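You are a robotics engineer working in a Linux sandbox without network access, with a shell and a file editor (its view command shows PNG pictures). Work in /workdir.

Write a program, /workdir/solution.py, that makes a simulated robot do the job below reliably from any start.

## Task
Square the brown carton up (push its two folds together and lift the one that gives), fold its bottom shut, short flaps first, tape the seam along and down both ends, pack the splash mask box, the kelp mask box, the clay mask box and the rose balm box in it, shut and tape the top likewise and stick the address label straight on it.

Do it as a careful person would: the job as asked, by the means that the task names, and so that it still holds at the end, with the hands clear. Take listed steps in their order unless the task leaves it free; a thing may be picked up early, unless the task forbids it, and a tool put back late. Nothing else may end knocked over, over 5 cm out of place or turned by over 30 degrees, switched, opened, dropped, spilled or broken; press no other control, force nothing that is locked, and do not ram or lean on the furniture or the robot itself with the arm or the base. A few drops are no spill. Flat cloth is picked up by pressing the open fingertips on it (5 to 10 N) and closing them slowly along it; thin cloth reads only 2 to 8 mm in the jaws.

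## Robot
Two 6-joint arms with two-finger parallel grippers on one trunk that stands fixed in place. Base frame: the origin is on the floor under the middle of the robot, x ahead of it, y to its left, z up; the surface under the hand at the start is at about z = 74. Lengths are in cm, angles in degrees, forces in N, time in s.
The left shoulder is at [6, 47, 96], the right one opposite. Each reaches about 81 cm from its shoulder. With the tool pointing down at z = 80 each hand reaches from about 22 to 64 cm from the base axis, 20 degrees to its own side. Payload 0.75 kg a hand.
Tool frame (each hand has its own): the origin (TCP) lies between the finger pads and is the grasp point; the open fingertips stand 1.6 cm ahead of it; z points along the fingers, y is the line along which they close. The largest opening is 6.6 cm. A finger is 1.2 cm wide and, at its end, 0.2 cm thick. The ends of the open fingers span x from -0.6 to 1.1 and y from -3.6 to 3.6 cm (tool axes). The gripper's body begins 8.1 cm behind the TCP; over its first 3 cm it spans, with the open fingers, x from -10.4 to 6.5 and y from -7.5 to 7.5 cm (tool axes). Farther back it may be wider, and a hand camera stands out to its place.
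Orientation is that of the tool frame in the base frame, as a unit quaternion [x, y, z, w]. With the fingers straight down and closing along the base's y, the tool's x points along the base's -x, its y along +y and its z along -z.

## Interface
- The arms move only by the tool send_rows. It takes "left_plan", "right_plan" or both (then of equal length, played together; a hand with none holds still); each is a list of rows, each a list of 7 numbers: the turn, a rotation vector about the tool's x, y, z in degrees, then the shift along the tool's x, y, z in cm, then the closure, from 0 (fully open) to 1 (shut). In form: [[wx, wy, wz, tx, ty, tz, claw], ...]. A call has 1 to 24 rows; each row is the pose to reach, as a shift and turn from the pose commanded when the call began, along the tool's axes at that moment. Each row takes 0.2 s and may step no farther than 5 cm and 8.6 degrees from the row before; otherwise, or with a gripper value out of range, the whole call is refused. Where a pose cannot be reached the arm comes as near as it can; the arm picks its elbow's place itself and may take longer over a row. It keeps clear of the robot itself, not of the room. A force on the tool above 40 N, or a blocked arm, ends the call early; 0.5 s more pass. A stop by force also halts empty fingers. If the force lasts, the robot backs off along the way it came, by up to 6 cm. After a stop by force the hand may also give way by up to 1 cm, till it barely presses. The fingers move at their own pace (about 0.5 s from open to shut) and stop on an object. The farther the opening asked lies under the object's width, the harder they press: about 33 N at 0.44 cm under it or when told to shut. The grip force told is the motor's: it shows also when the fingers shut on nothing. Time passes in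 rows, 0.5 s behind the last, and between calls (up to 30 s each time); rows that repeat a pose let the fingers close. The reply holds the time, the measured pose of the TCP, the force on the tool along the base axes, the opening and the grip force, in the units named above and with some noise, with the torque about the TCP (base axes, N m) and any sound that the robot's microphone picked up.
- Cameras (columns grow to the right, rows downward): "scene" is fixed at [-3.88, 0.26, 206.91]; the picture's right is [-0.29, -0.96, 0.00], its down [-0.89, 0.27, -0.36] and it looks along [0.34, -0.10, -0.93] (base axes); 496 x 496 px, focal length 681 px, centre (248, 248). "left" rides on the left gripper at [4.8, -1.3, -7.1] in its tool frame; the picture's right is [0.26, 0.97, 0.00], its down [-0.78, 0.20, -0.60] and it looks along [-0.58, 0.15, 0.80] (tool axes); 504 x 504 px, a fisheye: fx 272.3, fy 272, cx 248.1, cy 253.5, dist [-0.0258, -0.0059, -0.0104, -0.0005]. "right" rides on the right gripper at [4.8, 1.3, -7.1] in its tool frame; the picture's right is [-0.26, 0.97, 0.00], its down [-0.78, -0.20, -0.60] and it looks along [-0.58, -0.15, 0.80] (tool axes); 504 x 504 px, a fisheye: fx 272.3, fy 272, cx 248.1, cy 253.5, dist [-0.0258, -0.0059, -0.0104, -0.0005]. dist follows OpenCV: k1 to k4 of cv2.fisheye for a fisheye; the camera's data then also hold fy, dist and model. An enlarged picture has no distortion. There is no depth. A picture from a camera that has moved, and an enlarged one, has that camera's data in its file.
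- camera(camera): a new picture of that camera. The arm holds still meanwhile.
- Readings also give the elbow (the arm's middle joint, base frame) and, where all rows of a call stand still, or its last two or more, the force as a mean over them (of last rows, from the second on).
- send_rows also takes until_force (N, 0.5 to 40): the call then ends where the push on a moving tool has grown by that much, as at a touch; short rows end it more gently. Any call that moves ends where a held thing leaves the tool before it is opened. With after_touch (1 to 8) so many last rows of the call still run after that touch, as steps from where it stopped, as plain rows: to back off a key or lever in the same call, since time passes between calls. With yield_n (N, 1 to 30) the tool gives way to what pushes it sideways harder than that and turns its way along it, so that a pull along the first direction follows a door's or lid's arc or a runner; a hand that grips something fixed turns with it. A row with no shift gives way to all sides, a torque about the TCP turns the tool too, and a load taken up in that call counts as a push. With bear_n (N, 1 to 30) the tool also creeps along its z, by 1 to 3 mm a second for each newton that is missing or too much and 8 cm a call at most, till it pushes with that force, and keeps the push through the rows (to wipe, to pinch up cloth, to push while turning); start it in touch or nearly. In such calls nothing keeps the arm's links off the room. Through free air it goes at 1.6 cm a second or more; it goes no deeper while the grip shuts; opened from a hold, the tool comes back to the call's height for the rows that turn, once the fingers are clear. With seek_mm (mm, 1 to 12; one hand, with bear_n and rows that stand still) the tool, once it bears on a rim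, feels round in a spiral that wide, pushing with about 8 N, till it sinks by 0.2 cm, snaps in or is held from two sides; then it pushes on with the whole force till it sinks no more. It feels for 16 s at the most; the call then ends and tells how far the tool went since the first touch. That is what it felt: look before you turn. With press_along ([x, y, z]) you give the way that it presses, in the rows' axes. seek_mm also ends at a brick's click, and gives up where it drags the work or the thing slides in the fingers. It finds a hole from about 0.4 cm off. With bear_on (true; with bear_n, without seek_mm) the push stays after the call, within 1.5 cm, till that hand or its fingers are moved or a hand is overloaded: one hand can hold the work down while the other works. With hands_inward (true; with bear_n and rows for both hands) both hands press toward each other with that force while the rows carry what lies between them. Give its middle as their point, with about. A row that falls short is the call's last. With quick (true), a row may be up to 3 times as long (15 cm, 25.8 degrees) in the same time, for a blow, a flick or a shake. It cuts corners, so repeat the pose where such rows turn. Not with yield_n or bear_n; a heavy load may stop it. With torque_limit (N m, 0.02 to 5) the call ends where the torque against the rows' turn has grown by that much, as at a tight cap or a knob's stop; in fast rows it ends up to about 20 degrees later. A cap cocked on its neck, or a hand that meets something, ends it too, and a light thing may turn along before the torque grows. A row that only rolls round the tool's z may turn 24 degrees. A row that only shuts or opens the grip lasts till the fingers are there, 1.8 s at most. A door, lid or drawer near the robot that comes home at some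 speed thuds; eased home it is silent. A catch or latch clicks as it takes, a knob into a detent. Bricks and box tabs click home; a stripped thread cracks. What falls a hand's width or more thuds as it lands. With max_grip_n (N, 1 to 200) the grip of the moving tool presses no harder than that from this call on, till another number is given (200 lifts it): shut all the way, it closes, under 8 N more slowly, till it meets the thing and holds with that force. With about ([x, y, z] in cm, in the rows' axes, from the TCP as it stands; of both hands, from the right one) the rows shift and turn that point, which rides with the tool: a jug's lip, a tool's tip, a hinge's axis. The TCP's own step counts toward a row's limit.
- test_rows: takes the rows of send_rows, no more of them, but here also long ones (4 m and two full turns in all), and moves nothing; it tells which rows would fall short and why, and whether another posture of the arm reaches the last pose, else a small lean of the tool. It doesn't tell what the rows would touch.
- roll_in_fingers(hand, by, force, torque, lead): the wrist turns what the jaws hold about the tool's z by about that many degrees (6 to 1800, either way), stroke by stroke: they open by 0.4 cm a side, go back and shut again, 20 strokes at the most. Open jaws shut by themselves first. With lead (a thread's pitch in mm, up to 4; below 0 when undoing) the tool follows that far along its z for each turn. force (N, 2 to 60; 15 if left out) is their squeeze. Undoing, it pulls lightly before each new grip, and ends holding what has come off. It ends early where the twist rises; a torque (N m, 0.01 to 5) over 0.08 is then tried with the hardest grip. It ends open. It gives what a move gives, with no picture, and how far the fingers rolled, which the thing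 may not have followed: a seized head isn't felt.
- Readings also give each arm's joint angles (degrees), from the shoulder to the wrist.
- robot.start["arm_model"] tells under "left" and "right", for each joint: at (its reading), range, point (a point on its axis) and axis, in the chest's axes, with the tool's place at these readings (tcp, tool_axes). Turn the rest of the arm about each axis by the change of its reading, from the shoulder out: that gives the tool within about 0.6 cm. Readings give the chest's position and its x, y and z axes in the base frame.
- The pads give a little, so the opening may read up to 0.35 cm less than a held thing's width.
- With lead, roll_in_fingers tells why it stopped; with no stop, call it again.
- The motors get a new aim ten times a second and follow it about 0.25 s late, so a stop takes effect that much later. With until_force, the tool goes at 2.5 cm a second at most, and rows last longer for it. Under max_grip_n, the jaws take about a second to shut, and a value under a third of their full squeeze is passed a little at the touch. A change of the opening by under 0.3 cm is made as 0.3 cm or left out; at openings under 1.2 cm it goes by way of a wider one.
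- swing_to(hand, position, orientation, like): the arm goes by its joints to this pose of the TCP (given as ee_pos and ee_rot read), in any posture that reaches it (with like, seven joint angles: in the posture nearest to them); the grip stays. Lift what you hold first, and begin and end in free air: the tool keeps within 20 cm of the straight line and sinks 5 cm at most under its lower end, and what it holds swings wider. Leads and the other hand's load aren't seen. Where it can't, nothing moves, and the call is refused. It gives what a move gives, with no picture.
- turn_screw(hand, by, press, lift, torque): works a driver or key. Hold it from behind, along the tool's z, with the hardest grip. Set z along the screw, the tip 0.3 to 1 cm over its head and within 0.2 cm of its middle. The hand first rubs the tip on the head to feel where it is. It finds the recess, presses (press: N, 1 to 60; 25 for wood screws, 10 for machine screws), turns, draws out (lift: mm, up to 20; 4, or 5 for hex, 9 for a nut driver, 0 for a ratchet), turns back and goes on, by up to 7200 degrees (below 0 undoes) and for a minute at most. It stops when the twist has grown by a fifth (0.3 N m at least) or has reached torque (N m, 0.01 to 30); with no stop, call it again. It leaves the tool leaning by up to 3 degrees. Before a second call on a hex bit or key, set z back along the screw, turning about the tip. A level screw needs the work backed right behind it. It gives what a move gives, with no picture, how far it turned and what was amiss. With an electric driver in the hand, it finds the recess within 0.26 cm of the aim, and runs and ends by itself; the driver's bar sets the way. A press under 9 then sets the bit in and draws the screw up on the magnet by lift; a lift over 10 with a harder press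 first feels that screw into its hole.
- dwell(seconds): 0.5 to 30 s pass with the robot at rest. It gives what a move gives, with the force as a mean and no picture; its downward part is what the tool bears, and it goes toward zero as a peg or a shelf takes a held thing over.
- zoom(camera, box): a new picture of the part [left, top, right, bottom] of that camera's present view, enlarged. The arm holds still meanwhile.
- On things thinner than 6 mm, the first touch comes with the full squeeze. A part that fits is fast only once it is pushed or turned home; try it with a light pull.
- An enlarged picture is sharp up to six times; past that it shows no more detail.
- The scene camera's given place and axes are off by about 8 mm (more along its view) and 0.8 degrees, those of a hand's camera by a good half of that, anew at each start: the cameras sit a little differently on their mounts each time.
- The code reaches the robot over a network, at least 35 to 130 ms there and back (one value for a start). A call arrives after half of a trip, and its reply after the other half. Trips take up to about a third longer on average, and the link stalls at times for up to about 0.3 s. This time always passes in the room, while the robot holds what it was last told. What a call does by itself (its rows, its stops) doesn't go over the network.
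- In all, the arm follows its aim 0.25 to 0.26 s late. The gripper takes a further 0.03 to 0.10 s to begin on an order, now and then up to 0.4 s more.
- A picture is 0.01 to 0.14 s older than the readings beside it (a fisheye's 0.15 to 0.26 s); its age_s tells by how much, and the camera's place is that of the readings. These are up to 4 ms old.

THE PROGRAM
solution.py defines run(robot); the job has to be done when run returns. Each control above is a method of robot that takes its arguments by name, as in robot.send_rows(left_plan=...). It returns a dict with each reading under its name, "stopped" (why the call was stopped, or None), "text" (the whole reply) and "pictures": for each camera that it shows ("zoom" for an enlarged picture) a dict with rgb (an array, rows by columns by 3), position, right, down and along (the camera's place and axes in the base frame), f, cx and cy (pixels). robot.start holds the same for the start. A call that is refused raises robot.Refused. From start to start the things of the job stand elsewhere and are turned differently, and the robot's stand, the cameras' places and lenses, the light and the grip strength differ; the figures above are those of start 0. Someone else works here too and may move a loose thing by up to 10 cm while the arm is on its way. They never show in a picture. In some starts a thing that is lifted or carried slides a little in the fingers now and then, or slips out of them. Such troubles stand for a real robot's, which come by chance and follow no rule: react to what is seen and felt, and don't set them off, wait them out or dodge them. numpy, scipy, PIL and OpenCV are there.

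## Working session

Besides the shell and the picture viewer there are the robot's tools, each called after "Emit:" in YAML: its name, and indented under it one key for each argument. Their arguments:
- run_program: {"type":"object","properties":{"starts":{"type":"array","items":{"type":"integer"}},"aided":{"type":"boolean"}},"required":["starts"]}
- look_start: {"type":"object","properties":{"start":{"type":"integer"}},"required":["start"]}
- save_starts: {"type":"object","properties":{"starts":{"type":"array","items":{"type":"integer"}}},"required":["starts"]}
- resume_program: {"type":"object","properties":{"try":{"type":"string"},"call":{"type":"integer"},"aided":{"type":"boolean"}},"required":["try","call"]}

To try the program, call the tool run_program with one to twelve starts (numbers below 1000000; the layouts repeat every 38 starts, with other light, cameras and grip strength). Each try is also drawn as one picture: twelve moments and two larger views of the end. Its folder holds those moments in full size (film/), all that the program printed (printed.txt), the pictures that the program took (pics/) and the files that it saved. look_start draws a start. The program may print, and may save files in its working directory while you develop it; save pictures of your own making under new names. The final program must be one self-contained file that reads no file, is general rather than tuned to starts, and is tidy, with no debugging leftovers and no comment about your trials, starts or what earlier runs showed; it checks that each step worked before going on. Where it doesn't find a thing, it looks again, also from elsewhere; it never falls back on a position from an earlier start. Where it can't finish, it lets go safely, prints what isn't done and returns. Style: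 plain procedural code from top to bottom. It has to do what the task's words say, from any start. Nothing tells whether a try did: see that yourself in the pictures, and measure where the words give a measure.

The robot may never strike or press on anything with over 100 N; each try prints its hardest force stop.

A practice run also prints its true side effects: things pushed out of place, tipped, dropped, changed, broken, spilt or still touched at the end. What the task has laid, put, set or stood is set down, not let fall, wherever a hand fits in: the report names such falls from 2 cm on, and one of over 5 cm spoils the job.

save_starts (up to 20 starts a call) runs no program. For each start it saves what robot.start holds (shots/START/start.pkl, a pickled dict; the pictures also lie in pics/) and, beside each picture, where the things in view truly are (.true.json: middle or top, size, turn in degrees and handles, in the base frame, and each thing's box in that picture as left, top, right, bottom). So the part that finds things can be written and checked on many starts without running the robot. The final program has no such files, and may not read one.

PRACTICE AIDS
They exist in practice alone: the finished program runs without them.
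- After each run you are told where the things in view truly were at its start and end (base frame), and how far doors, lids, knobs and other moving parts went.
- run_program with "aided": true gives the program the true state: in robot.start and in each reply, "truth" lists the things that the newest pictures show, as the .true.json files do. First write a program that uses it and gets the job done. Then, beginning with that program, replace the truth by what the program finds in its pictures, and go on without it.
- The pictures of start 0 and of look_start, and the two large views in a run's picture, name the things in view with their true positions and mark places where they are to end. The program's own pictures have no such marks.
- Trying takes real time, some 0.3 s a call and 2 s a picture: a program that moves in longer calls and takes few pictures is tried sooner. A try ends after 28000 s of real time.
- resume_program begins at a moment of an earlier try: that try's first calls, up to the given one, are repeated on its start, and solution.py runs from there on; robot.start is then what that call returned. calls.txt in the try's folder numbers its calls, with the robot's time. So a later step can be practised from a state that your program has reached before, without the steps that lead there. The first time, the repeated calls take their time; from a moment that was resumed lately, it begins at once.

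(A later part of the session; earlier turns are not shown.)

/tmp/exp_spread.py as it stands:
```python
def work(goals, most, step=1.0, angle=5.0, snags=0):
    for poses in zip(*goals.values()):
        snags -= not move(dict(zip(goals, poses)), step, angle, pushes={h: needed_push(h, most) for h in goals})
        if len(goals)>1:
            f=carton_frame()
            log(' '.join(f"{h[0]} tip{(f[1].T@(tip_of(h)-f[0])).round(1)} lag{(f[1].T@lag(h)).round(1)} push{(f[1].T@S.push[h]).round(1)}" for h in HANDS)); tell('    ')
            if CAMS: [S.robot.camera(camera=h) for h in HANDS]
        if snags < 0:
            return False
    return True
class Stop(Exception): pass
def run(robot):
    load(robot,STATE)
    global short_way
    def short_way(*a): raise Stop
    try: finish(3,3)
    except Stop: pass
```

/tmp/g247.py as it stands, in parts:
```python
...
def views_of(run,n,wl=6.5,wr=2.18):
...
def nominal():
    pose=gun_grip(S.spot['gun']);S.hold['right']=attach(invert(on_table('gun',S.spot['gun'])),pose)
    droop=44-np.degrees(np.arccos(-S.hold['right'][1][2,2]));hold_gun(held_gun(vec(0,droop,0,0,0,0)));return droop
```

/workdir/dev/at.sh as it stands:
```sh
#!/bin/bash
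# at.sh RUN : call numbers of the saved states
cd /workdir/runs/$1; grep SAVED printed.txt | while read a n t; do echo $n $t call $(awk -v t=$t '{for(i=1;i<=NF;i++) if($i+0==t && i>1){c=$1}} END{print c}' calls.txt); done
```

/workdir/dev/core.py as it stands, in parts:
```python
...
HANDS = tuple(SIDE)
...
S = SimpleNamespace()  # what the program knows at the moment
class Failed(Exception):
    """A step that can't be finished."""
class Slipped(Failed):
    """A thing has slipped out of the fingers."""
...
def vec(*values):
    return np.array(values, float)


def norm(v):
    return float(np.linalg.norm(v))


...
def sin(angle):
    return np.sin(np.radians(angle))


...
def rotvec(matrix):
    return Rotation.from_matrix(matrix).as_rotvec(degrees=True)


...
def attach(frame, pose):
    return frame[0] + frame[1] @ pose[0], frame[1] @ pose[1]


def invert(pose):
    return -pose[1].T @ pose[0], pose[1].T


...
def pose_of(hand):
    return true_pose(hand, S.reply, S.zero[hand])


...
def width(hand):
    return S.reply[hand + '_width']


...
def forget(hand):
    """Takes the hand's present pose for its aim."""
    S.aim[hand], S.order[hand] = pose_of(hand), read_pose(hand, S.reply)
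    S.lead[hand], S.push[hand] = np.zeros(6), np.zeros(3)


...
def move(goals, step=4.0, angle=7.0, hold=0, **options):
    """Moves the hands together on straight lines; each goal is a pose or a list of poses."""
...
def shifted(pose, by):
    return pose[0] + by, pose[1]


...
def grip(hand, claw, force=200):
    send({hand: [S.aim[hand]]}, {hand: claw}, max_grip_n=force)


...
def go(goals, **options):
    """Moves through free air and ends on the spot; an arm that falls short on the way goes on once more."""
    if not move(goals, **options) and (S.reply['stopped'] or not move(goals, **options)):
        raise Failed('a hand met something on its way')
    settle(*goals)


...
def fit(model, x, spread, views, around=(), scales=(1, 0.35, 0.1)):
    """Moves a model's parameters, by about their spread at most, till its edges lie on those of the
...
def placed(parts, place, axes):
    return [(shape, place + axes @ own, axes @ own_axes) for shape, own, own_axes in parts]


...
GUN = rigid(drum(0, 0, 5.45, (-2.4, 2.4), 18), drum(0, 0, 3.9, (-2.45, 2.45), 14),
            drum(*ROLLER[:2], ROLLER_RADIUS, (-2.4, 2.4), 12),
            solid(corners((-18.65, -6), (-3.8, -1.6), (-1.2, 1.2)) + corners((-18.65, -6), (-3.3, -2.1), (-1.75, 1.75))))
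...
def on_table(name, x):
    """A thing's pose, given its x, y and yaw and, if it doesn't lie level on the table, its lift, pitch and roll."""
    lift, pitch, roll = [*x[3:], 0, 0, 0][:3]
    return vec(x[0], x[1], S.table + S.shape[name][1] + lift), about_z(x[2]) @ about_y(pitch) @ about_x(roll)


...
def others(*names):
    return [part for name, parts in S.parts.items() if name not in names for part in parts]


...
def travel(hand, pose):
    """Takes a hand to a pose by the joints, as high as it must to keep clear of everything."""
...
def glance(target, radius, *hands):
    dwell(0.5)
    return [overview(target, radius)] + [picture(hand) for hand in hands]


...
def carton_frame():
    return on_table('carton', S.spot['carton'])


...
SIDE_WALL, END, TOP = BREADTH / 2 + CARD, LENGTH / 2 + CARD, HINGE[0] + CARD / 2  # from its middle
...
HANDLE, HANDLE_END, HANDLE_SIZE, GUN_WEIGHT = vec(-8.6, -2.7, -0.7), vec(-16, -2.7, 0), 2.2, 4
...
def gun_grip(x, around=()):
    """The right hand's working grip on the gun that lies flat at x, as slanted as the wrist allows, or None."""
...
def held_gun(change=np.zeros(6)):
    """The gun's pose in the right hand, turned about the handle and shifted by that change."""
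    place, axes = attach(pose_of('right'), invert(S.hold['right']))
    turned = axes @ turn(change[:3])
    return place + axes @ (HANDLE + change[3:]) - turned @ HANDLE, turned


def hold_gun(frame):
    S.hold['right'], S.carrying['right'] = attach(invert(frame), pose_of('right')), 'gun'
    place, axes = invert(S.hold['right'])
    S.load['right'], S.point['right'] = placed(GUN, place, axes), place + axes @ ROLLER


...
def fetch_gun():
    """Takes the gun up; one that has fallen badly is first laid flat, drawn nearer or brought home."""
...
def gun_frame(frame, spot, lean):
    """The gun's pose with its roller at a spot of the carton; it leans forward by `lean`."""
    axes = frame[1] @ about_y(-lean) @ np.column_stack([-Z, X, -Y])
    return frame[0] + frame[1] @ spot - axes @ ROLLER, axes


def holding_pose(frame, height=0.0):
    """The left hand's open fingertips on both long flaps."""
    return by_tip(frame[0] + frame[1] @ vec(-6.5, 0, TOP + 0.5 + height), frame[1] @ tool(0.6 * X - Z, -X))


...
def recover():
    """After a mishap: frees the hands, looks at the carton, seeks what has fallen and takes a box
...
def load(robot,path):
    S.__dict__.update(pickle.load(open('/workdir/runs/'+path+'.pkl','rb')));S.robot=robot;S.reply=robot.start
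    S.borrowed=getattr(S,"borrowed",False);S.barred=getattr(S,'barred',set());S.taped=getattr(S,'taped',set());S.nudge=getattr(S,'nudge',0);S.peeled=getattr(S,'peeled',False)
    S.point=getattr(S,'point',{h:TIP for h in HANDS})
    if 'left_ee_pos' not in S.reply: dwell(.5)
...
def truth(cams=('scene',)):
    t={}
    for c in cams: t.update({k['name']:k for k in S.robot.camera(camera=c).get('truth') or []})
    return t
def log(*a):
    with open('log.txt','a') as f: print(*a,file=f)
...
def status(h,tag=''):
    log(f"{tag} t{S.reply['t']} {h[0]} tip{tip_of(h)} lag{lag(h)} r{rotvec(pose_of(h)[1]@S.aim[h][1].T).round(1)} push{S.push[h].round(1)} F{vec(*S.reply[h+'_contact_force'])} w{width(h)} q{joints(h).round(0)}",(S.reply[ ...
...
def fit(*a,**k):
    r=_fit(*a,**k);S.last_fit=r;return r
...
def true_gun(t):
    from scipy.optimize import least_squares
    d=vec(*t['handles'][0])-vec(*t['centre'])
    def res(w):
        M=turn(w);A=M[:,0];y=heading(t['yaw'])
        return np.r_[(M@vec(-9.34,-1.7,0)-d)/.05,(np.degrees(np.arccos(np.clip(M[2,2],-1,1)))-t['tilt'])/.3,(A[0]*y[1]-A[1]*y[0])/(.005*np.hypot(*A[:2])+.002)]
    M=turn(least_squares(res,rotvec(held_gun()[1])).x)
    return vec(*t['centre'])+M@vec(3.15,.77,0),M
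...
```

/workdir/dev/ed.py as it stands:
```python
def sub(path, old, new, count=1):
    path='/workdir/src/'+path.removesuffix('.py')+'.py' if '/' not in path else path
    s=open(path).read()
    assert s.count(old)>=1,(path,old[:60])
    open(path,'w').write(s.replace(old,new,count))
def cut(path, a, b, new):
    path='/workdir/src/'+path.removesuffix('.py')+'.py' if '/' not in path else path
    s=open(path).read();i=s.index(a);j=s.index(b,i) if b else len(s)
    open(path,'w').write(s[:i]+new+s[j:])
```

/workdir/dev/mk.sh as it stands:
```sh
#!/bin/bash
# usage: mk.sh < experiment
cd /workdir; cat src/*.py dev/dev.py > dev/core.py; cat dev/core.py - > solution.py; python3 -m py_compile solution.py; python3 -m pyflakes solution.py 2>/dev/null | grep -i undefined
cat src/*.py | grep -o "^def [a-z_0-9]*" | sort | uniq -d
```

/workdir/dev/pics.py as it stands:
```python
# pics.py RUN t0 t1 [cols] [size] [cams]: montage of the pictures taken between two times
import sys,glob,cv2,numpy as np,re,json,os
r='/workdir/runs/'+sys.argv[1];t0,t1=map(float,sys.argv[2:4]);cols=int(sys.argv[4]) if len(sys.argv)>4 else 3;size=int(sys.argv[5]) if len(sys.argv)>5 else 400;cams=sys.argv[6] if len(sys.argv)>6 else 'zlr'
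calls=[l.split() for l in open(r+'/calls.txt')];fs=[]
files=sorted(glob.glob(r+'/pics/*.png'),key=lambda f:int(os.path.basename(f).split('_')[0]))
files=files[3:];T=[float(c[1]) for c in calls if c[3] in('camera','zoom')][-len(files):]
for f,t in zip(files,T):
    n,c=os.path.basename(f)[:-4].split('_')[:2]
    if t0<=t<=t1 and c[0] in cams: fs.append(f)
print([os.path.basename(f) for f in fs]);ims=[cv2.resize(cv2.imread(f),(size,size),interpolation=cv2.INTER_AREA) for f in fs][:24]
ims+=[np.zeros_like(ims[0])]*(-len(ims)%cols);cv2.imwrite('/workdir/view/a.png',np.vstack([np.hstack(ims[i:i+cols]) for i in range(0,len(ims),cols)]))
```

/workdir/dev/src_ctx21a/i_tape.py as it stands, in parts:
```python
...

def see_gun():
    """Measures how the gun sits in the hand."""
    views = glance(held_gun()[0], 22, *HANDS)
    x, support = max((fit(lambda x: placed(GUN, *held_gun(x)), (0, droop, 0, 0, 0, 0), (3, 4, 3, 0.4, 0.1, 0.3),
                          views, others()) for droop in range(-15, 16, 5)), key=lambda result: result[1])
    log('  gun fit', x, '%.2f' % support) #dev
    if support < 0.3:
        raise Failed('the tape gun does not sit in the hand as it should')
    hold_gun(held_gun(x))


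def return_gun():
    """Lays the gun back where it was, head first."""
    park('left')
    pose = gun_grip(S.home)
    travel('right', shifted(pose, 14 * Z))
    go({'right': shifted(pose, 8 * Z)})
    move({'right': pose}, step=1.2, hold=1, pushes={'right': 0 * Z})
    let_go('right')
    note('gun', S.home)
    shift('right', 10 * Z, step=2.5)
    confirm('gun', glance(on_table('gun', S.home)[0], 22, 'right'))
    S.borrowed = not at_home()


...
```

```bash
cd /workdir; cut -c1-200 runs/148_start247/log.txt; python3 dev/pics.py 148_start247 800 810 4 400 r; grep -h "gun fit" runs/13[0-9]_*/log.txt runs/14*/log.txt 2>/dev/null | tr -d '[]' | awk '{print $4,$6,$8,$9}' | sort -k3 -n | awk 'NR<=8 || NR%12==0' | tr '\n' ';'
```

```text
aim [ 43.38 -51.01  76.04] [ 44.99 -51.37  75.95] [ 0.15  0.23 -0.41]
gripped TRUE gun [ 50.59 -45.61  76.9 ] change [ 0.  -0.   0.6] [ 0.34 -1.44  0.16] w 2.21 12.8
 t802.2 r tip[ 45.89 -50.88  74.69] lag[0. 0. 0.] r[0. 0. 0.] push[0. 0. 0.] F[-2.2  0.7  1.5] w2.21 q[-17.  26. 128.  81.  21.  58.] 
drooped 13 TRUE gun [ 50.39 -45.34  79.62] change [-2.8 -0.5  0.5] [ 0.46 -1.46  0.62] w 2.21 15.4
 t803.8 r tip[ 45.55 -50.7   79.24] lag[ 0.39 -0.25  0.68] r[0.5 0.9 0.1] push[0. 0. 2.] F[ 0.4 -0.1 -5.2] w2.21 q[-17.  18. 129.  61.  24.  80.] 
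firm TRUE gun [ 50.39 -45.34  79.62] change [-2.7 -0.7  0.3] [ 0.47 -1.45  0.59] w 2.18 32.4
 t804.7 r tip[ 45.55 -50.72  79.27] lag[ 0.42 -0.27  0.69] r[0.3 0.9 0.3] push[0. 0. 2.] F[ 0.9  0.6 -5.2] w2.18 q[-17.  18. 129.  60.  24.  80.] 
up TRUE gun [ 50.76 -45.39  90.43] change [-0.4  4.4  0.1] [ 0.55 -1.4   0.7 ] w 2.18 32.9
 t806.6 r tip[ 45.91 -50.73  90.53] lag[-0.01 -0.19  0.1 ] r[ 0.4 -0.   0.1] push[0. 0. 4.] F[ 0.9 -0.7 -5.5] w2.18 q[-17.   1. 123.  35.  39. 110.] 
['567_right.png', '570_right.png', '573_right.png']
3.86 1.08 -0.14 0.65;-1.09 0.17 -0.1 0.66;6.52 0.19 -0.08 0.67;-0.3 0.16 -0.04 0.65;1.31 0.26 -0.04 0.63;-0.11 0.09 -0.01 0.70;6.06 0.37 0. 0.63;-0.3 0.12 0.01 0.62;-0.06 0.02 0.05 0.69;3.4 0.41 0.28 0.67;6.23 0.2 0.47 0.66;7.42 0.41 0.54 0.60;6.21 0.09 0.65 0.64;
```

View /workdir/view/a.png

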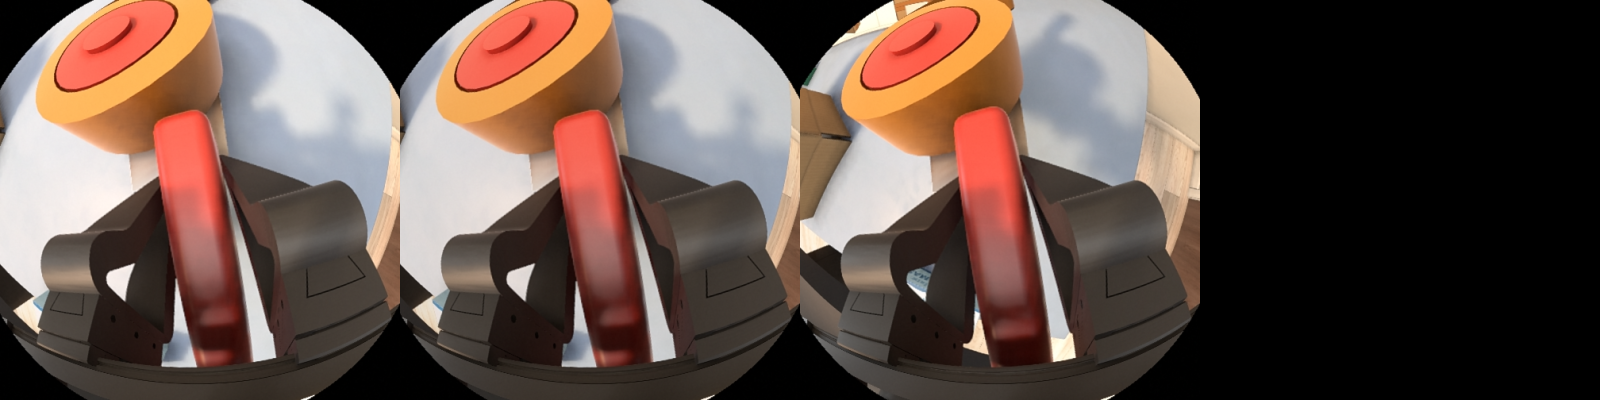

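```bash
cd /workdir; awk '$2>800 && $2<836' runs/143_start247/calls.txt | awk '{printf "%s %s %s;",$1,$2,substr($4,1,1)}'; python3 - <<'E'
import cv2,numpy as np
cv2.imwrite('view/a.png',np.hstack([cv2.imread(f) for f in ('runs/143_start247/pics/486_right.png','runs/146_start247/pics/571_right.png','runs/143_start247/pics/683_right.png')]))
E
dev/mk.sh <<'E'
def seat(tag):
    t=truth(('scene','right'))
    c,M=true_gun(t['red tape gun']);p,A=held_gun()
    log(tag,'TRUE gun',c,'change',rotvec(A.T@M).round(1),(A.T@(c+M@HANDLE-p)-HANDLE).round(2),'w',width('right'),S.reply.get('right_finger_force'));status('right')
def run(robot):
    load(robot,'146_start247/s3')
    for h in HANDS: forget(h)
    S.claw['right']=1
    S.spot['gun']=S.spot['gun']+vec(1.6,-.36,0);del S.parts['gun']
    pose=pose_of('right')
    hold_gun(on_table('gun', S.spot['gun']))
    droop = 44 - np.degrees(np.arccos(-S.hold['right'][1][2, 2]))
    move({'right': shifted(pose, 21 * sin(droop) * Z)}, step=1.5, pushes={'right': GUN_WEIGHT / 2 * Z})
    hold_gun(held_gun(vec(0, droop, 0, 0, 0, 0)))
    grip('right', 1)
    move({'right': shifted(pose, 16 * Z)}, step=2, pushes={'right': GUN_WEIGHT * Z})
    frame = carton_frame()
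    travel('right', attach(gun_frame(frame, vec(END + 8, 0, TOP + 4), -10), S.hold['right']));seat('there')
    grip('left', 0)
    travel('left', holding_pose(frame, 8));seat('later')
E
```

```text
511 802.2 s;512 803.7 s;513 804.9 s;514 806.9 s;515 811.9 s;516 813.5 d;517 814.5 s;518 815.9 s;519 816.7 s;520 817.4 s;521 818.2 s;522 819.6 s;523 820.5 s;524 823.3 s;525 827.5 s;526 828.3 s;527 831.1 s;528 832.2 s;529 833.3 d;530 833.3 z;531 833.4 c;532 833.5 c;
```

Emit:
resume_program:
  try: "143_start247"
  call: 511
  aided: true

```text
start 247: the program ran to its end; ended at 820 s after 11 calls; force stops 0; side effects: order gun is still touched; picture: runs/149_start247/film.png
truly, at the start (base frame, cm): brown carton middle [34.6, -9.3, 74.2], turned -66.0 degrees; splash mask box middle [33.9, 9.0, 76.3], turned 12.0 degrees; brown carton inside top [30.0, -11.3, 81.8], turned -66.0 degrees; kelp mask box middle [63.2, 16.5, 75.8], turned -105.0 degrees; clay mask box middle [31.2, 17.9, 76.3], turned 22.0 degrees; rose balm box middle [34.2, 29.3, 75.6], turned -23.0 degrees; address label middle [48.0, 25.5, 81.5], turned -96.0 degrees; label feeder middle [50.6, 25.2, 77.7], turned -96.0 degrees; brown carton left wall middle [33.1, -6.1, 74.8], turned to 2.0 degrees (shut 90.0, open 0.0); brown carton left bottom flap middle [24.9, -9.8, 74.8], turned to 0.0 degrees (shut 90.0, open 0.0); brown carton front bottom flap middle [26.0, -13.1, 74.2], turned to 0.0 degrees (shut 90.0, open 0.0); brown carton left top flap middle [41.3, -2.4, 74.8], turned to 0.0 degrees (shut 90.0, open 0.0); brown carton front top flap middle [43.1, -5.5, 74.2], turned to 0.0 degrees (shut 90.0, open 0.0); brown carton back wall middle [40.7, -23.0, 75.1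], turned to 178.0 degrees (shut 90.0, open 0.0); brown carton back bottom flap middle [32.1, -26.8, 75.1], turned to 0.0 degrees (shut 90.0, open 0.0); brown carton back top flap middle [49.2, -19.1, 75.1], turned to 0.0 degrees (shut 90.0, open 0.0)
truly, at the end (base frame, cm): splash mask box middle [25.8, -44.4, 76.3], turned 89.0 degrees; kelp mask box middle [61.0, 12.7, 75.8], turned -107.0 degrees; clay mask box middle [25.8, 21.3, 76.3], turned 59.0 degrees; rose balm box middle [34.2, 29.3, 75.6], turned -23.0 degrees; address label middle [48.0, 25.5, 81.5], turned -96.0 degrees; red tape gun middle [60.9, -25.5, 109.3], turned 126.0 degrees; brown carton left bottom flap middle [33.2, -6.1, 92.3], turned to 89.8 degrees (shut 90.0, open 0.0); brown carton front bottom flap middle [36.9, -13.8, 95.0], turned to 53.4 degrees (shut 90.0, open 0.0); brown carton back bottom flap middle [42.0, -6.1, 95.0], turned to 53.4 degrees (shut 90.0, open 0.0); brown carton left wall middle [30.0, -4.0, 87.1], turned to 89.2 degrees (shut 90.0, open 0.0); brown carton right bottom flap middle [45.7, -13.8, 92.3], turned to 90.7 degrees (shut 90.0, open 0.0); brown carton back wall middle [43.6, -3.5, 87.1], turned to 90.8 degrees (shut 90.0, open 0.0); brown carton right wall middle [48.9, -15.9, 87.1], turned to 89.2 degrees (shut 90.0, open 0.0); brown carton right top flap middle [48.9, -15.9, 78.2], turned to 0.0 degrees (shut 90.0, open 0.0); carton leaflet middle [78.1, -17.4, 87.3], turned -89.0 degrees; label feeder middle [50.6, 25.2, 77.7], turned -96.0 degrees
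truly, parts that move: brown carton left wall turns from 90 (shut) to 0 (open) degrees: 2 at the start, 2 to 89.2 on the way, 89.2 at the end; brown carton left bottom flap turns from 90 (shut) to 0 (open) degrees: 0 at the start, 0 to 89.8 on the way, 89.8 at the end; brown carton front bottom flap turns from 90 (shut) to 0 (open) degrees: 0 at the start, 0 to 53.4 on the way, 53.4 at the end; brown carton left top flap turns from 90 (shut) to 0 (open) degrees: 0 at the start, 0 to 0 on the way, 0 at the end; brown carton front top flap turns from 90 (shut) to 0 (open) degrees: 0 at the start, 0 to 0 on the way, -0 at the end; brown carton back wall turns from 90 (shut) to 0 (open) degrees: 178 at the start, 90.8 to 178 on the way, 90.8 at the end; brown carton back bottom flap turns from 90 (shut) to 0 (open) degrees: 0 at the start, 0 to 53.4 on the way, 53.4 at the end; brown carton back top flap turns from 90 (shut) to 0 (open) degrees: 0 at the start, 0 to 0 on the way, 0 at the end
```

```bash
cd /workdir; cut -c1-200 runs/149_start247/log.txt
```

```text
there TRUE gun [ 61.15 -25.46 105.97] change [0.  4.5 0.6] [-0.44 -0.06  0.69] w 2.18 32.5
 t813.7 r tip[ 61.16 -23.11 113.16] lag[ 0.43 -0.19  0.77] r[-0.2  1.7 -0.2] push[0. 0. 4.] F[-5.8 -1.2 -6.6] w2.18 q[ 11.  35.  34.  36.  82. -34.] 
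later TRUE gun [ 61.15 -25.48 106.07] change [1.9 4.5 0.8] [-0.51 -0.09  0.67] w 2.18 32.3
 t819.9 r tip[ 61.19 -23.08 113.19] lag[ 0.37 -0.22  0.77] r[-0.2  1.5 -0.1] push[0. 0. 4.] F[-4.7  0.1 -5.6] w2.18 q[ 12.  35.  34.  36.  82. -34.] 
```

View /workdir/view/a.png

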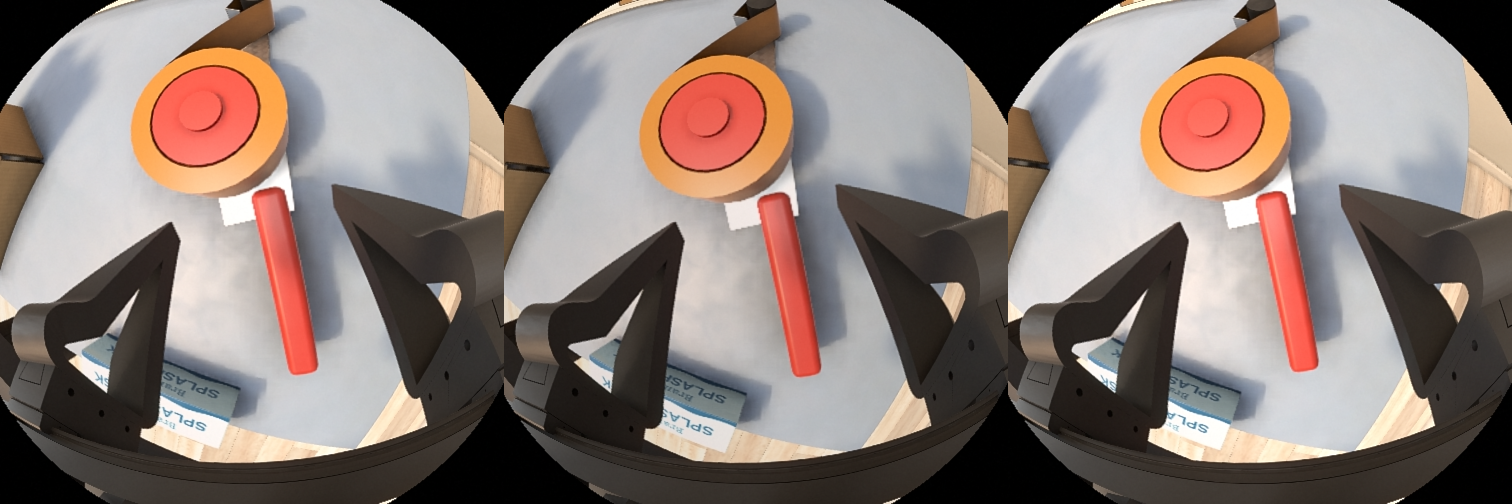

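```bash
cd /workdir; grep -n "dwell(" src/*.py | cut -c1-110; sed -n '/^def travel/,/^def park/p' src/*.py | head -60; awk '$2>838 && $2<866' runs/146_start247/calls.txt | awk '{printf "%s %s %s;",$1,$2,substr($4,1,1)}'; echo; tail -14 runs/149_start247/calls.txt | tr '\n' ';'; ls runs/143_start247/film
```

```text
src/a_motion.py:326:def dwell(seconds):
src/a_motion.py:327:    take(S.robot.dwell(seconds=seconds))
src/b_vision.py:289:                dwell(0.5)
src/d_things.py:206:        dwell(0.5)
src/d_things.py:287:    dwell(0.5)
src/f_carton.py:180:    dwell(20)
src/g_flaps.py:52:        dwell(seconds)
src/l_plan.py:144:    dwell(1)
def travel(hand, pose):
    """Takes a hand to a pose by the joints, as high as it must to keep clear of everything."""
    other = OTHER[hand]
    around = others() + limb(other, S.aim[other]) + links(other, joints(other))
    start, goal = inverse(hand, S.aim[hand]), inverse(hand, pose)
    room = [clearance(limb(hand, forward(hand, q)), around) for q in (start, goal)]
    needed = min(2.8, *room) - 0.3
    ways = [[]] + [way for by in (10, 22, 35) for way in (
        [raised(start, by)], [raised(goal, by)], [raised(start, by), raised(goal, by)])]
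    ways.append([raised(start, 30), AWAY, raised(goal, 30)])
    above = [inverse(hand, shifted(end, 8 * Z)) for end in (S.aim[hand], pose)]
    exits = [[inverse(hand, shifted(S.aim[hand], 4 * heading(yaw) + up * Z)) for up in (1, 10)] for yaw in range(0, 360, 90)]
    ways += [above[:1] + way + above[1:] for way in ways] + [first + way for first in exits for way in ways[:4]]
    for least, way in product((needed, min(needed, 0.8), min(needed, 0.2)) if room[1] > -0.5 else (), ways):
        if all(clearance(limb(hand, p), around) > least for p in joint_path(hand, way + [goal])):
            swing({hand: way + [goal]})
            return
    raise Failed(f'the {hand} hand has no free way')


def park(*hands):
536 838.8 s;537 840.5 s;538 846.0 s;539 847.5 s;540 848.3 s;541 853.5 s;542 854.2 s;543 855.0 s;544 855.8 s;545 856.5 s;546 857.3 s;547 858.1 s;548 858.8 s;549 859.6 s;550 860.4 s;551 861.1 s;552 862.3 s;553 862.4 c;554 862.4 c;555 862.5 c;556 862.5 c;557 863.6 d;558 863.7 z;559 863.8 c;560 863.9 c;
509 797.9 s send_rows;510 799.2 s send_rows;511 802.2 s send_rows;512 803.6 s send_rows;513 804.8 s send_rows;514 806.7 s send_rows;515 812.1 s send_rows;516 813.7 s send_rows;517 813.8 s camera;518 813.8 s camera;519 814.7 s send_rows;520 819.9 s send_rows;521 819.9 s camera;522 820.0 s camera;00_0s.png
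01_35s.png
02_83s.png
03_120s.png
04_194s.png
05_271s.png
06_417s.png
07_591s.png
08_739s.png
09_891s.png
10_1124s.png
11_1292s.png
```

```bash
cd /workdir; python3 - <<'E'
import glob,os
r='runs/143_start247'
calls=[l.split() for l in open(r+'/calls.txt')]
files=sorted(glob.glob(r+'/pics/*.png'),key=lambda f:int(os.path.basename(f).split('_')[0]))[3:]
C=[c for c in calls if c[3] in('camera','zoom')]
print(len(files),len(C))
print(' '.join(f"{os.path.basename(f)[:5]}={c[0]}@{c[1]}" for f,c in zip(files,C[-len(files):]) if 430<int(os.path.basename(f)[:3])<750 and 'zoom' in f))
E
awk '$2>715 && $2<780' runs/143_start247/calls.txt | awk '{printf "%s %s %s;",$1,$2,substr($4,1,1)}'
```

```text
143 143
438_z=393@607.6 477_z=430@679.4 485_z=438@695.4 511_z=463@729.6 536_z=487@761.4 545_z=496@777.2 554_z=504@794.6 581_z=530@833.3 586_z=535@842.1 601_z=549@891.5 615_z=563@913.4 629_z=577@933.4 646_z=593@987.0 665_z=611@1023.0 682_z=627@1074.0 711_z=656@1110.3 727_z=671@1125.0 738_z=682@1134.0
450 719.6 s;451 720.4 s;452 721.2 s;453 721.9 s;454 722.7 s;455 723.5 s;456 724.2 s;457 725.0 s;458 725.8 s;459 726.5 s;460 727.3 s;461 728.5 s;462 729.5 d;463 729.6 z;464 729.7 c;465 729.8 c;466 731.6 d;467 733.0 s;468 733.8 s;469 734.6 s;470 735.4 s;471 737.0 s;472 737.7 s;473 738.8 s;474 739.6 s;475 744.8 s;476 745.5 s;477 751.0 s;478 752.5 s;479 753.5 s;480 754.2 s;481 755.0 s;482 755.8 s;483 758.0 s;484 758.9 s;485 760.3 s;486 761.3 d;487 761.4 z;488 761.5 c;489 762.3 s;490 767.5 s;491 771.8 s;492 772.5 s;493 775.3 s;494 776.1 s;495 777.1 d;496 777.2 z;497 777.3 c;498 777.4 c;
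```

```bash
cd /workdir; sed -n '/^def free_hands/,/^def recover/p' src/l_plan.py; sed -n '/^def see_held\|^def see_box\|^def pack_box(/,$p' src/j_pack.py | head -90; grep -n "class Slipped" -A3 src/*.py
```

```text
def free_hands():
    """Lifts both hands clear and puts down what they still hold."""
    dwell(1)
    for hand, name in list(S.carrying.items()):
        if width(hand) < 1:
            S.spot[name] = attach(pose_of(hand), invert(S.hold[hand]))[0] * vec(1, 1, 0)
            let_go(hand, 0.75)
    for hand in HANDS:
        if hand not in S.carrying and width(hand) < 1:
            grip(hand, 0.75)
        move({hand: shifted(pose_of(hand), 8 * Z)}, step=2, pushes={hand: 0 * Z})
        settle(hand)
    for hand, name in list(S.carrying.items()):
        park(OTHER[hand])
        if name == 'gun':
            return_gun()
        else:
            set_down(name, hand, S.spot[name])
    park(*HANDS)


def recover():
src/a_motion.py:29:class Slipped(Failed):
src/a_motion.py-30-    """A thing has slipped out of the fingers."""
src/a_motion.py-31-
src/a_motion.py-32-
```

```bash
cd /workdir; sed -n '/^def check_hold\|^def see_\|^def pack/,$p' src/j_pack.py | tail -95; grep -n "def take_box\|def lift_box\|def see_held\|def held" -A28 src/e_boxes.py | head -80
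```

```text
    earlier = list(BOXES)[:list(BOXES).index(name)]
    return bool(packing_choice(name, x, others('carton', name, *earlier) + S.open_carton))


def see_packed(name, slot):
    """Measures the carton and how a box has come to lie in its slot."""
    note(name, vec(*attach(carton_frame(), (vec(*slot[:2], 0), np.eye(3)))[0][:2], S.spot['carton'][2] + slot[3]))
    x, support = fit(model_of(name), S.spot[name], (1, 1, 5), see_carton(flaps=(0, 2)), others(name))
    log('packed', name, vec(*slot), 'expected', S.spot[name], 'seen', x, '%.2f' % support, truth().get(name, {}).get('centre')) #dev
    if support > 0.3:
        note(name, x)


def nudge(name, slot):
    """Pushes a box that has landed too far inward to its side, so that the next one has room. False if it lies well."""
    frame, half = carton_frame(), size_of(name)[0 if slot[3] else 1] / 2
    u, n, _ = attach(invert(frame), on_table(name, S.spot[name]))[0]
    if S.row * (slot[1] - n) < 0.45:
        return False
    ways, shell, level = [], S.parts['carton'][:8], slot[2] + size_of(name)[2] - 1.3
    for hand, yaw, tilt in product(HANDS, range(0, 360, 90), (0, 8, -8, 16, -16)):
        axes = frame[1] @ about_y(tilt) @ about_z(yaw) @ tool(-Z, X)
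        start, end = (vec(u, at - S.row * (half + (1 if yaw % 180 else 0.75)), level - STANCES['upright'])
                      for at in (n - 1.2 * S.row, slot[1] + 0.3 * S.row))
        way = [leaning(hand, frame[0] + frame[1] @ spot, axes, 1) for spot in (start + (19 - level) * Z, start, end)]
        room = min(leeway(hand, way), gap_between([part for pose in way for part in hand_parts(pose, 0)], shell))
        ways.append((min(room, 0.6) - abs(tilt) / 100, hand, way))
    room, hand, way = max(ways, key=lambda option: option[0])
    log('nudge', name, hand, '%.2f %.2f' % (room, S.row * (slot[1] - n))) #dev
    if room < -0.6:
        return False
    park(OTHER[hand])
    grip(hand, 1)
    travel(hand, way[0])
    go({hand: way[1]}, step=2)
    move({hand: way[2]}, step=0.5, hold=2)
    status(hand, 'nudged') #dev
    move({hand: way[1::-1]}, step=1.5)
    grip(hand, 0)
    return True


def put_in(name, hand, slot):
    """Sets the held box into its slot."""
    way = packing_way(carton_frame(), name, hand, slot, S.hold[hand])
    travel(hand, way[0])
    go({hand: way[1:3]}, step=2)
    move({hand: way[3]}, step=0.8, hold=2)
    status(hand, 'in') #dev
    if lag(hand)[2] < -2:
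        S.barred.add((name, hand, *S.hold[hand][1].flat))
        move({hand: way[2::-1]}, step=1.5)
        raise Failed(f'the {name} does not go in')
    let_go(hand, 1 - (size_of(name)[1] + 0.55) / 6.6)
    move({hand: way[2::-1]}, step=1.5)
    S.shape[name] = S.shape[name][0], slot[2] + size_of(name)[2] / 2, None
    S.packed.append(name)
    see_packed(name, slot)
    if PLACES[name][0] > 0 and nudge(name, slot):
        see_packed(name, slot)


def pack(name):
    """Packs a box; one that stands badly for that is first moved to a better spot, or the carton away from it."""
    for tries in range(10):
        if name in S.packed:
            return
        if size_of(name)[2] > BOXES[name][2] + 0.1 and tries < 5 and topple(name):
            continue
        S.open_carton = S.parts['carton']
        S.packings[name] = packings(carton_frame(), S.open_carton, name, 0.6)
        best = packing_choice(name, S.spot[name], others(name))
        log('pack', name, len(S.packings[name]), best and (best[1], vec(*best[3]))) #dev
        if best:
            note(name, best[0])
            if pick(name, *best[1:3]):
                put_in(name, best[1], best[3])
        elif not (shift_box(name, S.open_carton, packable) or hand_over(name) or drag_box(name)):
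            away = S.spot['carton'] - S.spot[name][:3]
            if norm(away[:2]) > 27:
                break
            slide_carton(S.spot['carton'] + 3.5 * heading(yaw_of(away)))
    if name not in S.packed:
        raise Failed(f'the {name} could not be packed')


def pack_boxes():
    """Opens the carton wide where both hands reach into it and packs the boxes."""
    if max(S.upper[0], S.upper[2]) > -15:
        slide_carton(S.packing - SPIN)
    spread_flaps(S.packing)
    for name in BOXES:
        pack(name)
    for name in BOXES:
        S.parts[name] = []
```

```bash
cd /workdir; python3 - <<'E'
exec(open('/workdir/dev/ed.py').read())
cut('i_tape',"def see_gun():","def return_gun():",'''def see_gun():
    """Measures how the gun sits in the hand. One that has slid toward the fingertips must be taken anew."""
    views = glance(held_gun()[0], 22, *HANDS)
    seats = [*product(range(-15, 16, 5), [0]), *product((3, 11, 19), (-1.4, -2.8))]
    x, support = max((fit(lambda x: placed(GUN, *held_gun(x)), (0, droop, 0, 0, 0, out), (3, 4, 3, 0.4, 0.1, 0.4),
                          views, others()) for droop, out in seats), key=lambda result: result[1])
    log('  gun fit', x, '%.2f' % support) #dev
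    if support < 0.3:
        raise Failed('the tape gun does not sit in the hand as it should')
    hold_gun(held_gun(x))
    if x[5] < -0.9 or norm(x[:3]) > 18:
        raise Slipped('the tape gun has slid in the fingers')


''')
sub('i_tape',"""    travel('right', shifted(pose, 14 * Z))
    go({'right': shifted(pose, 8 * Z)})
""","""    height = max(14, S.table + 5.5 - (pose[0] + pose[1] @ S.point['right'])[2])
    travel('right', shifted(pose, height * Z))
    go({'right': shifted(pose, (height - 6) * Z)})
""")
sub('a_motion','"""A thing has slipped out of the fingers."""','"""A thing has slid in the fingers or slipped out of them."""')
E
sed -n '/^def see_gun/,/^def gun_frame/p' src/i_tape.py
cat > /tmp/g2.py <<'E'
exec(open('/tmp/g247.py').read())
log=print
for run,n in (('146_start247',602),('143_start247',511),('143_start247',711),('143_start247',727),('143_start247',738)):
    S.__dict__.update(pickle.load(open('/workdir/runs/146_start247/s3.pkl','rb')))
    V=views_of(run,n);nominal();S.parts.pop('gun',None);glance=lambda *a:V
    try: see_gun()
    except Failed as e: print(e)
E
python3 /tmp/g2.py; (echo "STATE='146_start248/s2';CAMS=0"; cat /tmp/exp_spread.py) | dev/mk.sh
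```

```text
def see_gun():
    """Measures how the gun sits in the hand. One that has slid toward the fingertips must be taken anew."""
    views = glance(held_gun()[0], 22, *HANDS)
    seats = [*product(range(-15, 16, 5), [0]), *product((3, 11, 19), (-1.4, -2.8))]
    x, support = max((fit(lambda x: placed(GUN, *held_gun(x)), (0, droop, 0, 0, 0, out), (3, 4, 3, 0.4, 0.1, 0.4),
                          views, others()) for droop, out in seats), key=lambda result: result[1])
    log('  gun fit', x, '%.2f' % support) #dev
    if support < 0.3:
        raise Failed('the tape gun does not sit in the hand as it should')
    hold_gun(held_gun(x))
    if x[5] < -0.9 or norm(x[:3]) > 18:
        raise Slipped('the tape gun has slid in the fingers')


def return_gun():
    """Lays the gun back where it was, head first."""
    park('left')
    pose = gun_grip(S.home)
    height = max(14, S.table + 5.5 - (pose[0] + pose[1] @ S.point['right'])[2])
    travel('right', shifted(pose, height * Z))
    go({'right': shifted(pose, (height - 6) * Z)})
    move({'right': pose}, step=1.2, hold=1, pushes={'right': 0 * Z})
    let_go('right')
    note('gun', S.home)
    shift('right', 10 * Z, step=2.5)
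    confirm('gun', glance(on_table('gun', S.home)[0], 22, 'right'))
    S.borrowed = not at_home()


def gun_frame(frame, spot, lean):
  gun fit [-0.84  3.98  0.11  0.05 -0.02  0.66] 0.67
  gun fit [-0.45 12.38 -1.38 -0.59  0.13 -2.95] 0.62
the tape gun has slid in the fingers
  gun fit [-0.39 11.01 -0.92 -0.76  0.03 -2.96] 0.64
the tape gun has slid in the fingers
  gun fit [-0.22 11.49  2.28 -0.62 -0.09 -3.01] 0.68
the tape gun has slid in the fingers
  gun fit [-0.11 11.56  2.49 -0.59 -0.09 -3.06] 0.66
the tape gun has slid in the fingers
```

Emit:
resume_program:
  try: "146_start248"
  call: 333
  aided: true

```text
start 248: the program ran to its end; ended at 554 s after 68 calls; force stops 0; side effects: none; picture: runs/150_start248/film.png
truly, at the start (base frame, cm): brown carton middle [54.2, -19.6, 74.2], turned -81.0 degrees; splash mask box middle [34.8, 6.1, 76.3], turned 108.0 degrees; brown carton inside top [49.3, -20.4, 81.8], turned -81.0 degrees; kelp mask box middle [51.7, 7.5, 75.8], turned -4.0 degrees; clay mask box middle [45.9, 19.2, 76.3], turned -11.0 degrees; rose balm box middle [32.6, 21.9, 75.6], turned -93.0 degrees; address label middle [59.3, 20.0, 81.5], turned -81.0 degrees; brown carton left bottom flap middle [44.7, -17.6, 74.8], turned to 0.0 degrees (shut 90.0, open 0.0); brown carton front bottom flap middle [44.9, -21.1, 74.2], turned to 0.0 degrees (shut 90.0, open 0.0); brown carton back bottom flap middle [47.4, -35.9, 75.1], turned to 0.0 degrees (shut 90.0, open 0.0); bamboo tray middle [47.7, 65.2, 75.5], turned -90.0 degrees; kelp oil vial middle [34.7, 49.2, 76.8], turned -90.0 degrees; brown carton left wall middle [53.6, -16.1, 74.8], turned to 2.0 degrees (shut 90.0, open 0.0); brown carton back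 wall middle [56.7, -34.4, 75.1], turned to 178.0 degrees (shut 90.0, open 0.0); pink massage stone middle [48.2, 46.8, 78.5], turned -90.0 degrees; white clay brush middle [54.5, 46.7, 81.0], turned -90.0 degrees
truly, at the end (base frame, cm): brown carton middle [34.3, -17.5, 87.1], turned -32.0 degrees; splash mask box middle [29.6, -24.3, 76.3], turned -91.0 degrees; brown carton inside top [38.4, -11.0, 92.1], turned -32.0 degrees; kelp mask box middle [44.8, 28.0, 75.8], turned -180.0 degrees; clay mask box middle [30.7, -39.7, 76.3], turned 89.0 degrees; rose balm box middle [32.6, 21.9, 75.6], turned -93.0 degrees; address label middle [59.3, 20.0, 81.5], turned -81.0 degrees; brown carton front bottom flap middle [33.7, -18.5, 96.3], turned to -18.6 degrees (shut 90.0, open 0.0); brown carton left bottom flap middle [29.4, -5.2, 96.1], turned to -1.4 degrees (shut 90.0, open 0.0); brown carton back bottom flap middle [44.6, -3.4, 95.9], turned to -32.6 degrees (shut 90.0, open 0.0); brown carton left wall middle [29.5, -5.3, 87.1], turned to 85.6 degrees (shut 90.0, open 0.0); brown carton right bottom flap middle [48.3, -17.3, 96.1], turned to 0.0 degrees (shut 90.0, open 0.0); brown carton back wall middle [43.5, -5.1, 87.1], turned to 94.4 degrees (shut 90.0, open 0.0); brown carton front top flap middle [34.4, -17.4, 77.8], turned to 1.5 degrees (shut 90.0, open 0.0); brown carton left top flap middle [29.5, -5.3, 78.2], turned to 0.0 degrees (shut 90.0, open 0.0); brown carton right wall middle [48.3, -17.3, 87.1], turned to 85.6 degrees (shut 90.0, open 0.0)
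truly, parts that move: brown carton left bottom flap turns from 90 (shut) to 0 (open) degrees: 0 at the start, -1.5 to 0 on the way, -1.4 at the end; brown carton front bottom flap turns from 90 (shut) to 0 (open) degrees: 0 at the start, -37.8 to 0.1 on the way, -18.6 at the end; brown carton back bottom flap turns from 90 (shut) to 0 (open) degrees: 0 at the start, -60.6 to 0.4 on the way, -32.6 at the end; brown carton left wall turns from 90 (shut) to 0 (open) degrees: 2 at the start, 2 to 92.6 on the way, 85.6 at the end; brown carton back wall turns from 90 (shut) to 0 (open) degrees: 178 at the start, 87.4 to 178 on the way, 94.4 at the end; brown carton right bottom flap turns from 90 (shut) to 0 (open) degrees: 0 at the start, 0 to 0 on the way, 0 at the end; brown carton right wall turns from 90 (shut) to 0 (open) degrees: 92.6 at the start, 83.3 to 92.6 on the way, 85.6 at the end; brown carton left top flap turns from 90 (shut) to 0 (open) degrees: 0 at the start, 0 to 0 on the way, 0 at the end
```

```bash
cd /workdir; cut -c1-170 runs/150_start248/log.txt | tail -26
```

```text
see 516.2 [ 39.84 -10.24 -24.52] corner 87.0 [-1. -1. -0. -1.] 0.58
   true 516.2 C[36.3, -17.1, 87.1]y-25t90 kw=93 lw=87 rw=87
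crease spreading_way ['4.4', '3.4']
l tip[ 0.3 10.7 10.6] lag[-0.   0.1 -0.1] push[ 0.7 -0.3 -0.5] r tip[ -0.3 -10.8  10.7] lag[ 0.   0.  -0.2] push[ 0.1 -0.3  0. ]
     530.5 C[36.3, -17.1, 87.1]y-25t90 kw=93 lw=87 rw=87
l tip[ 0.5 10.5 10.9] lag[ 0.3  0.7 -0.4] push[ 0.6 -0.1 -0.7] r tip[ -0.7 -11.2  10.7] lag[-0.1 -0.  -0.1] push[ 0.1 -0.1 -0.9]
     531.4 C[36.0, -17.1, 87.1]y-26t89 kbf=-2 kw=93 lw=87 rw=87
l tip[ 0.8 10.7 10.7] lag[ 0.4  1.1 -0.2] push[ 1.3  0.7 -1.9] r tip[ -1.2 -11.6  10.6] lag[-0.  -0.2 -0.1] push[-0.3 -0.3 -1.5]
     532.2 C[35.4, -17.0, 87.1]y-28t90 fbf=-5 kbf=-5 kw=94 lw=86 rw=86
l tip[ 1.1 10.9 10.7] lag[ 0.6  1.4 -0.3] push[ 1.8  2.  -2.6] r tip[ -1.8 -12.   10.6] lag[ 0.1 -0.3 -0.2] push[-0.5 -1.1 -1.9]
     533.1 C[34.9, -16.9, 87.1]y-30t90 fbf=-9 kbf=-9 kw=95 lw=85 rw=85
l tip[ 1.6 11.  10.6] lag[ 0.6  1.7 -0.4] push[ 2.7  3.7 -3.5] r tip[ -2.2 -12.5  10.5] lag[-0.  -0.2 -0.3] push[-0.7 -2.  -2.7]
     533.9 C[34.6, -16.9, 87.1]y-31t90 fbf=-14 kbf=-13 kw=96 lw=84 rw=84
l tip[ 1.8 12.3 10.1] lag[ 0.4  0.9 -0.1] push[ 3.1  6.  -4.6] r tip[ -2.3 -12.9  10.4] lag[ 0.1 -0.2 -0.3] push[-1.1 -3.  -3.8]
     534.9 C[34.5, -16.8, 87.1]y-32t90 fbf=-19 kbf=-30 kw=97 lw=83 rw=83
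l tip[ 1.9 13.   9.9] lag[ 0.3  0.6 -0.1] push[ 4.  7. -5.] r tip[ -2.3 -13.3  10.2] lag[ 0.1 -0.3 -0.4] push[-1.2 -3.7 -5.2]
     535.7 C[34.7, -16.7, 87.1]y-33t90 fbf=-27 kbf=-37 kw=96 lw=84 rw=84
l tip[ 2.3 14.3  9.5] lag[-0.1 -0.3  0. ] push[ 4.5  7.7 -5.3] r tip[ -2.3 -14.    9.7] lag[ 0.1 -0.1 -0.2] push[-1.3 -4.6 -6.8]
     536.5 C[34.7, -16.7, 87.1]y-33t90 fbf=-38 kbf=-54 kw=95 lw=85 rw=85
l tip[ 2.7 15.6  9.5] lag[-0.5 -1.6  0. ] push[ 4.6  7.3 -5.2] r tip[ -2.3 -14.    9.7] lag[ 0.1 -0.  -0.2] push[-1.  -4.5 -7.7]
     537.4 C[34.7, -16.7, 87.1]y-33t90 fbf=-37 kbf=-59 kw=95 lw=85 rw=85
bent t537.4 l tip[48.81  2.81 96.46] lag[-1.15 -1.22  0.04] r[ 0.1 -0.   1.2] push[ 7.2  4.7 -5.2] F[-1.4 -7.1  2.4] w6.61 q[ 51.  33.  64. -18.  55.  34.] 
 t537.4 r tip[ 31.92 -22.02  96.68] lag[ 0.11 -0.06 -0.18] r[ 0.3 -0.8  0.4] push[-2.8 -3.7 -7.7] F[3.4 5.6 3.2] w6.61 q[29. 14. 93. 26. 93. 49.] 
 537.4 C[34.7, -16.7, 87.1]y-33t90 fbf=-37 kbf=-59 kw=95 lw=85 rw=85
see 552.8 [ 38.91 -11.19 -32.21] corner 85.7 [-20.  -1. -32.  -1.] 0.59
   true 552.8 C[34.3, -17.5, 87.1]y-32t90 fbf=-19 kbf=-33 kw=94 lw=86 rw=86
```

```bash
cd /workdir; dev/at.sh 134_start188 | tr '\n' ';'; dev/mk.sh <<'E'
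def run(robot):
    load(robot,'146_start247/s3')
    for h in HANDS: forget(h)
    S.claw.update(right=1,left=0)
    pose=gun_grip(S.spot['gun']);S.hold['right']=attach(invert(on_table('gun',S.spot['gun'])),pose)
    droop=44-np.degrees(np.arccos(-S.hold['right'][1][2,2]));hold_gun(held_gun(vec(0,droop,0,0,0,0)))
    S.home,S.borrowed=S.spot['gun'],True;del S.parts['gun']
    try: see_gun()
    except Slipped as e: log('slid',e)
    recover()
    log('recovered',S.reply['t'],S.spot['gun'],S.home,S.borrowed)
    fetch_gun()
    frame = carton_frame()
    travel('right', attach(gun_frame(frame, vec(END + 8, 0, TOP + 4), -10), S.hold['right']))
    see_gun()
E
```

```text
s0 193.5 call 111;s1 201.0 call 112;s2 465.0 call 333;s3 685.4 call 468;s4 856.7 call 616;s5 968.5 call 696;s6 1261.4 call 891;s7 1486.5 call 1009;s8 1695.8 call 1186;s9 1828.7 call 1270;
```

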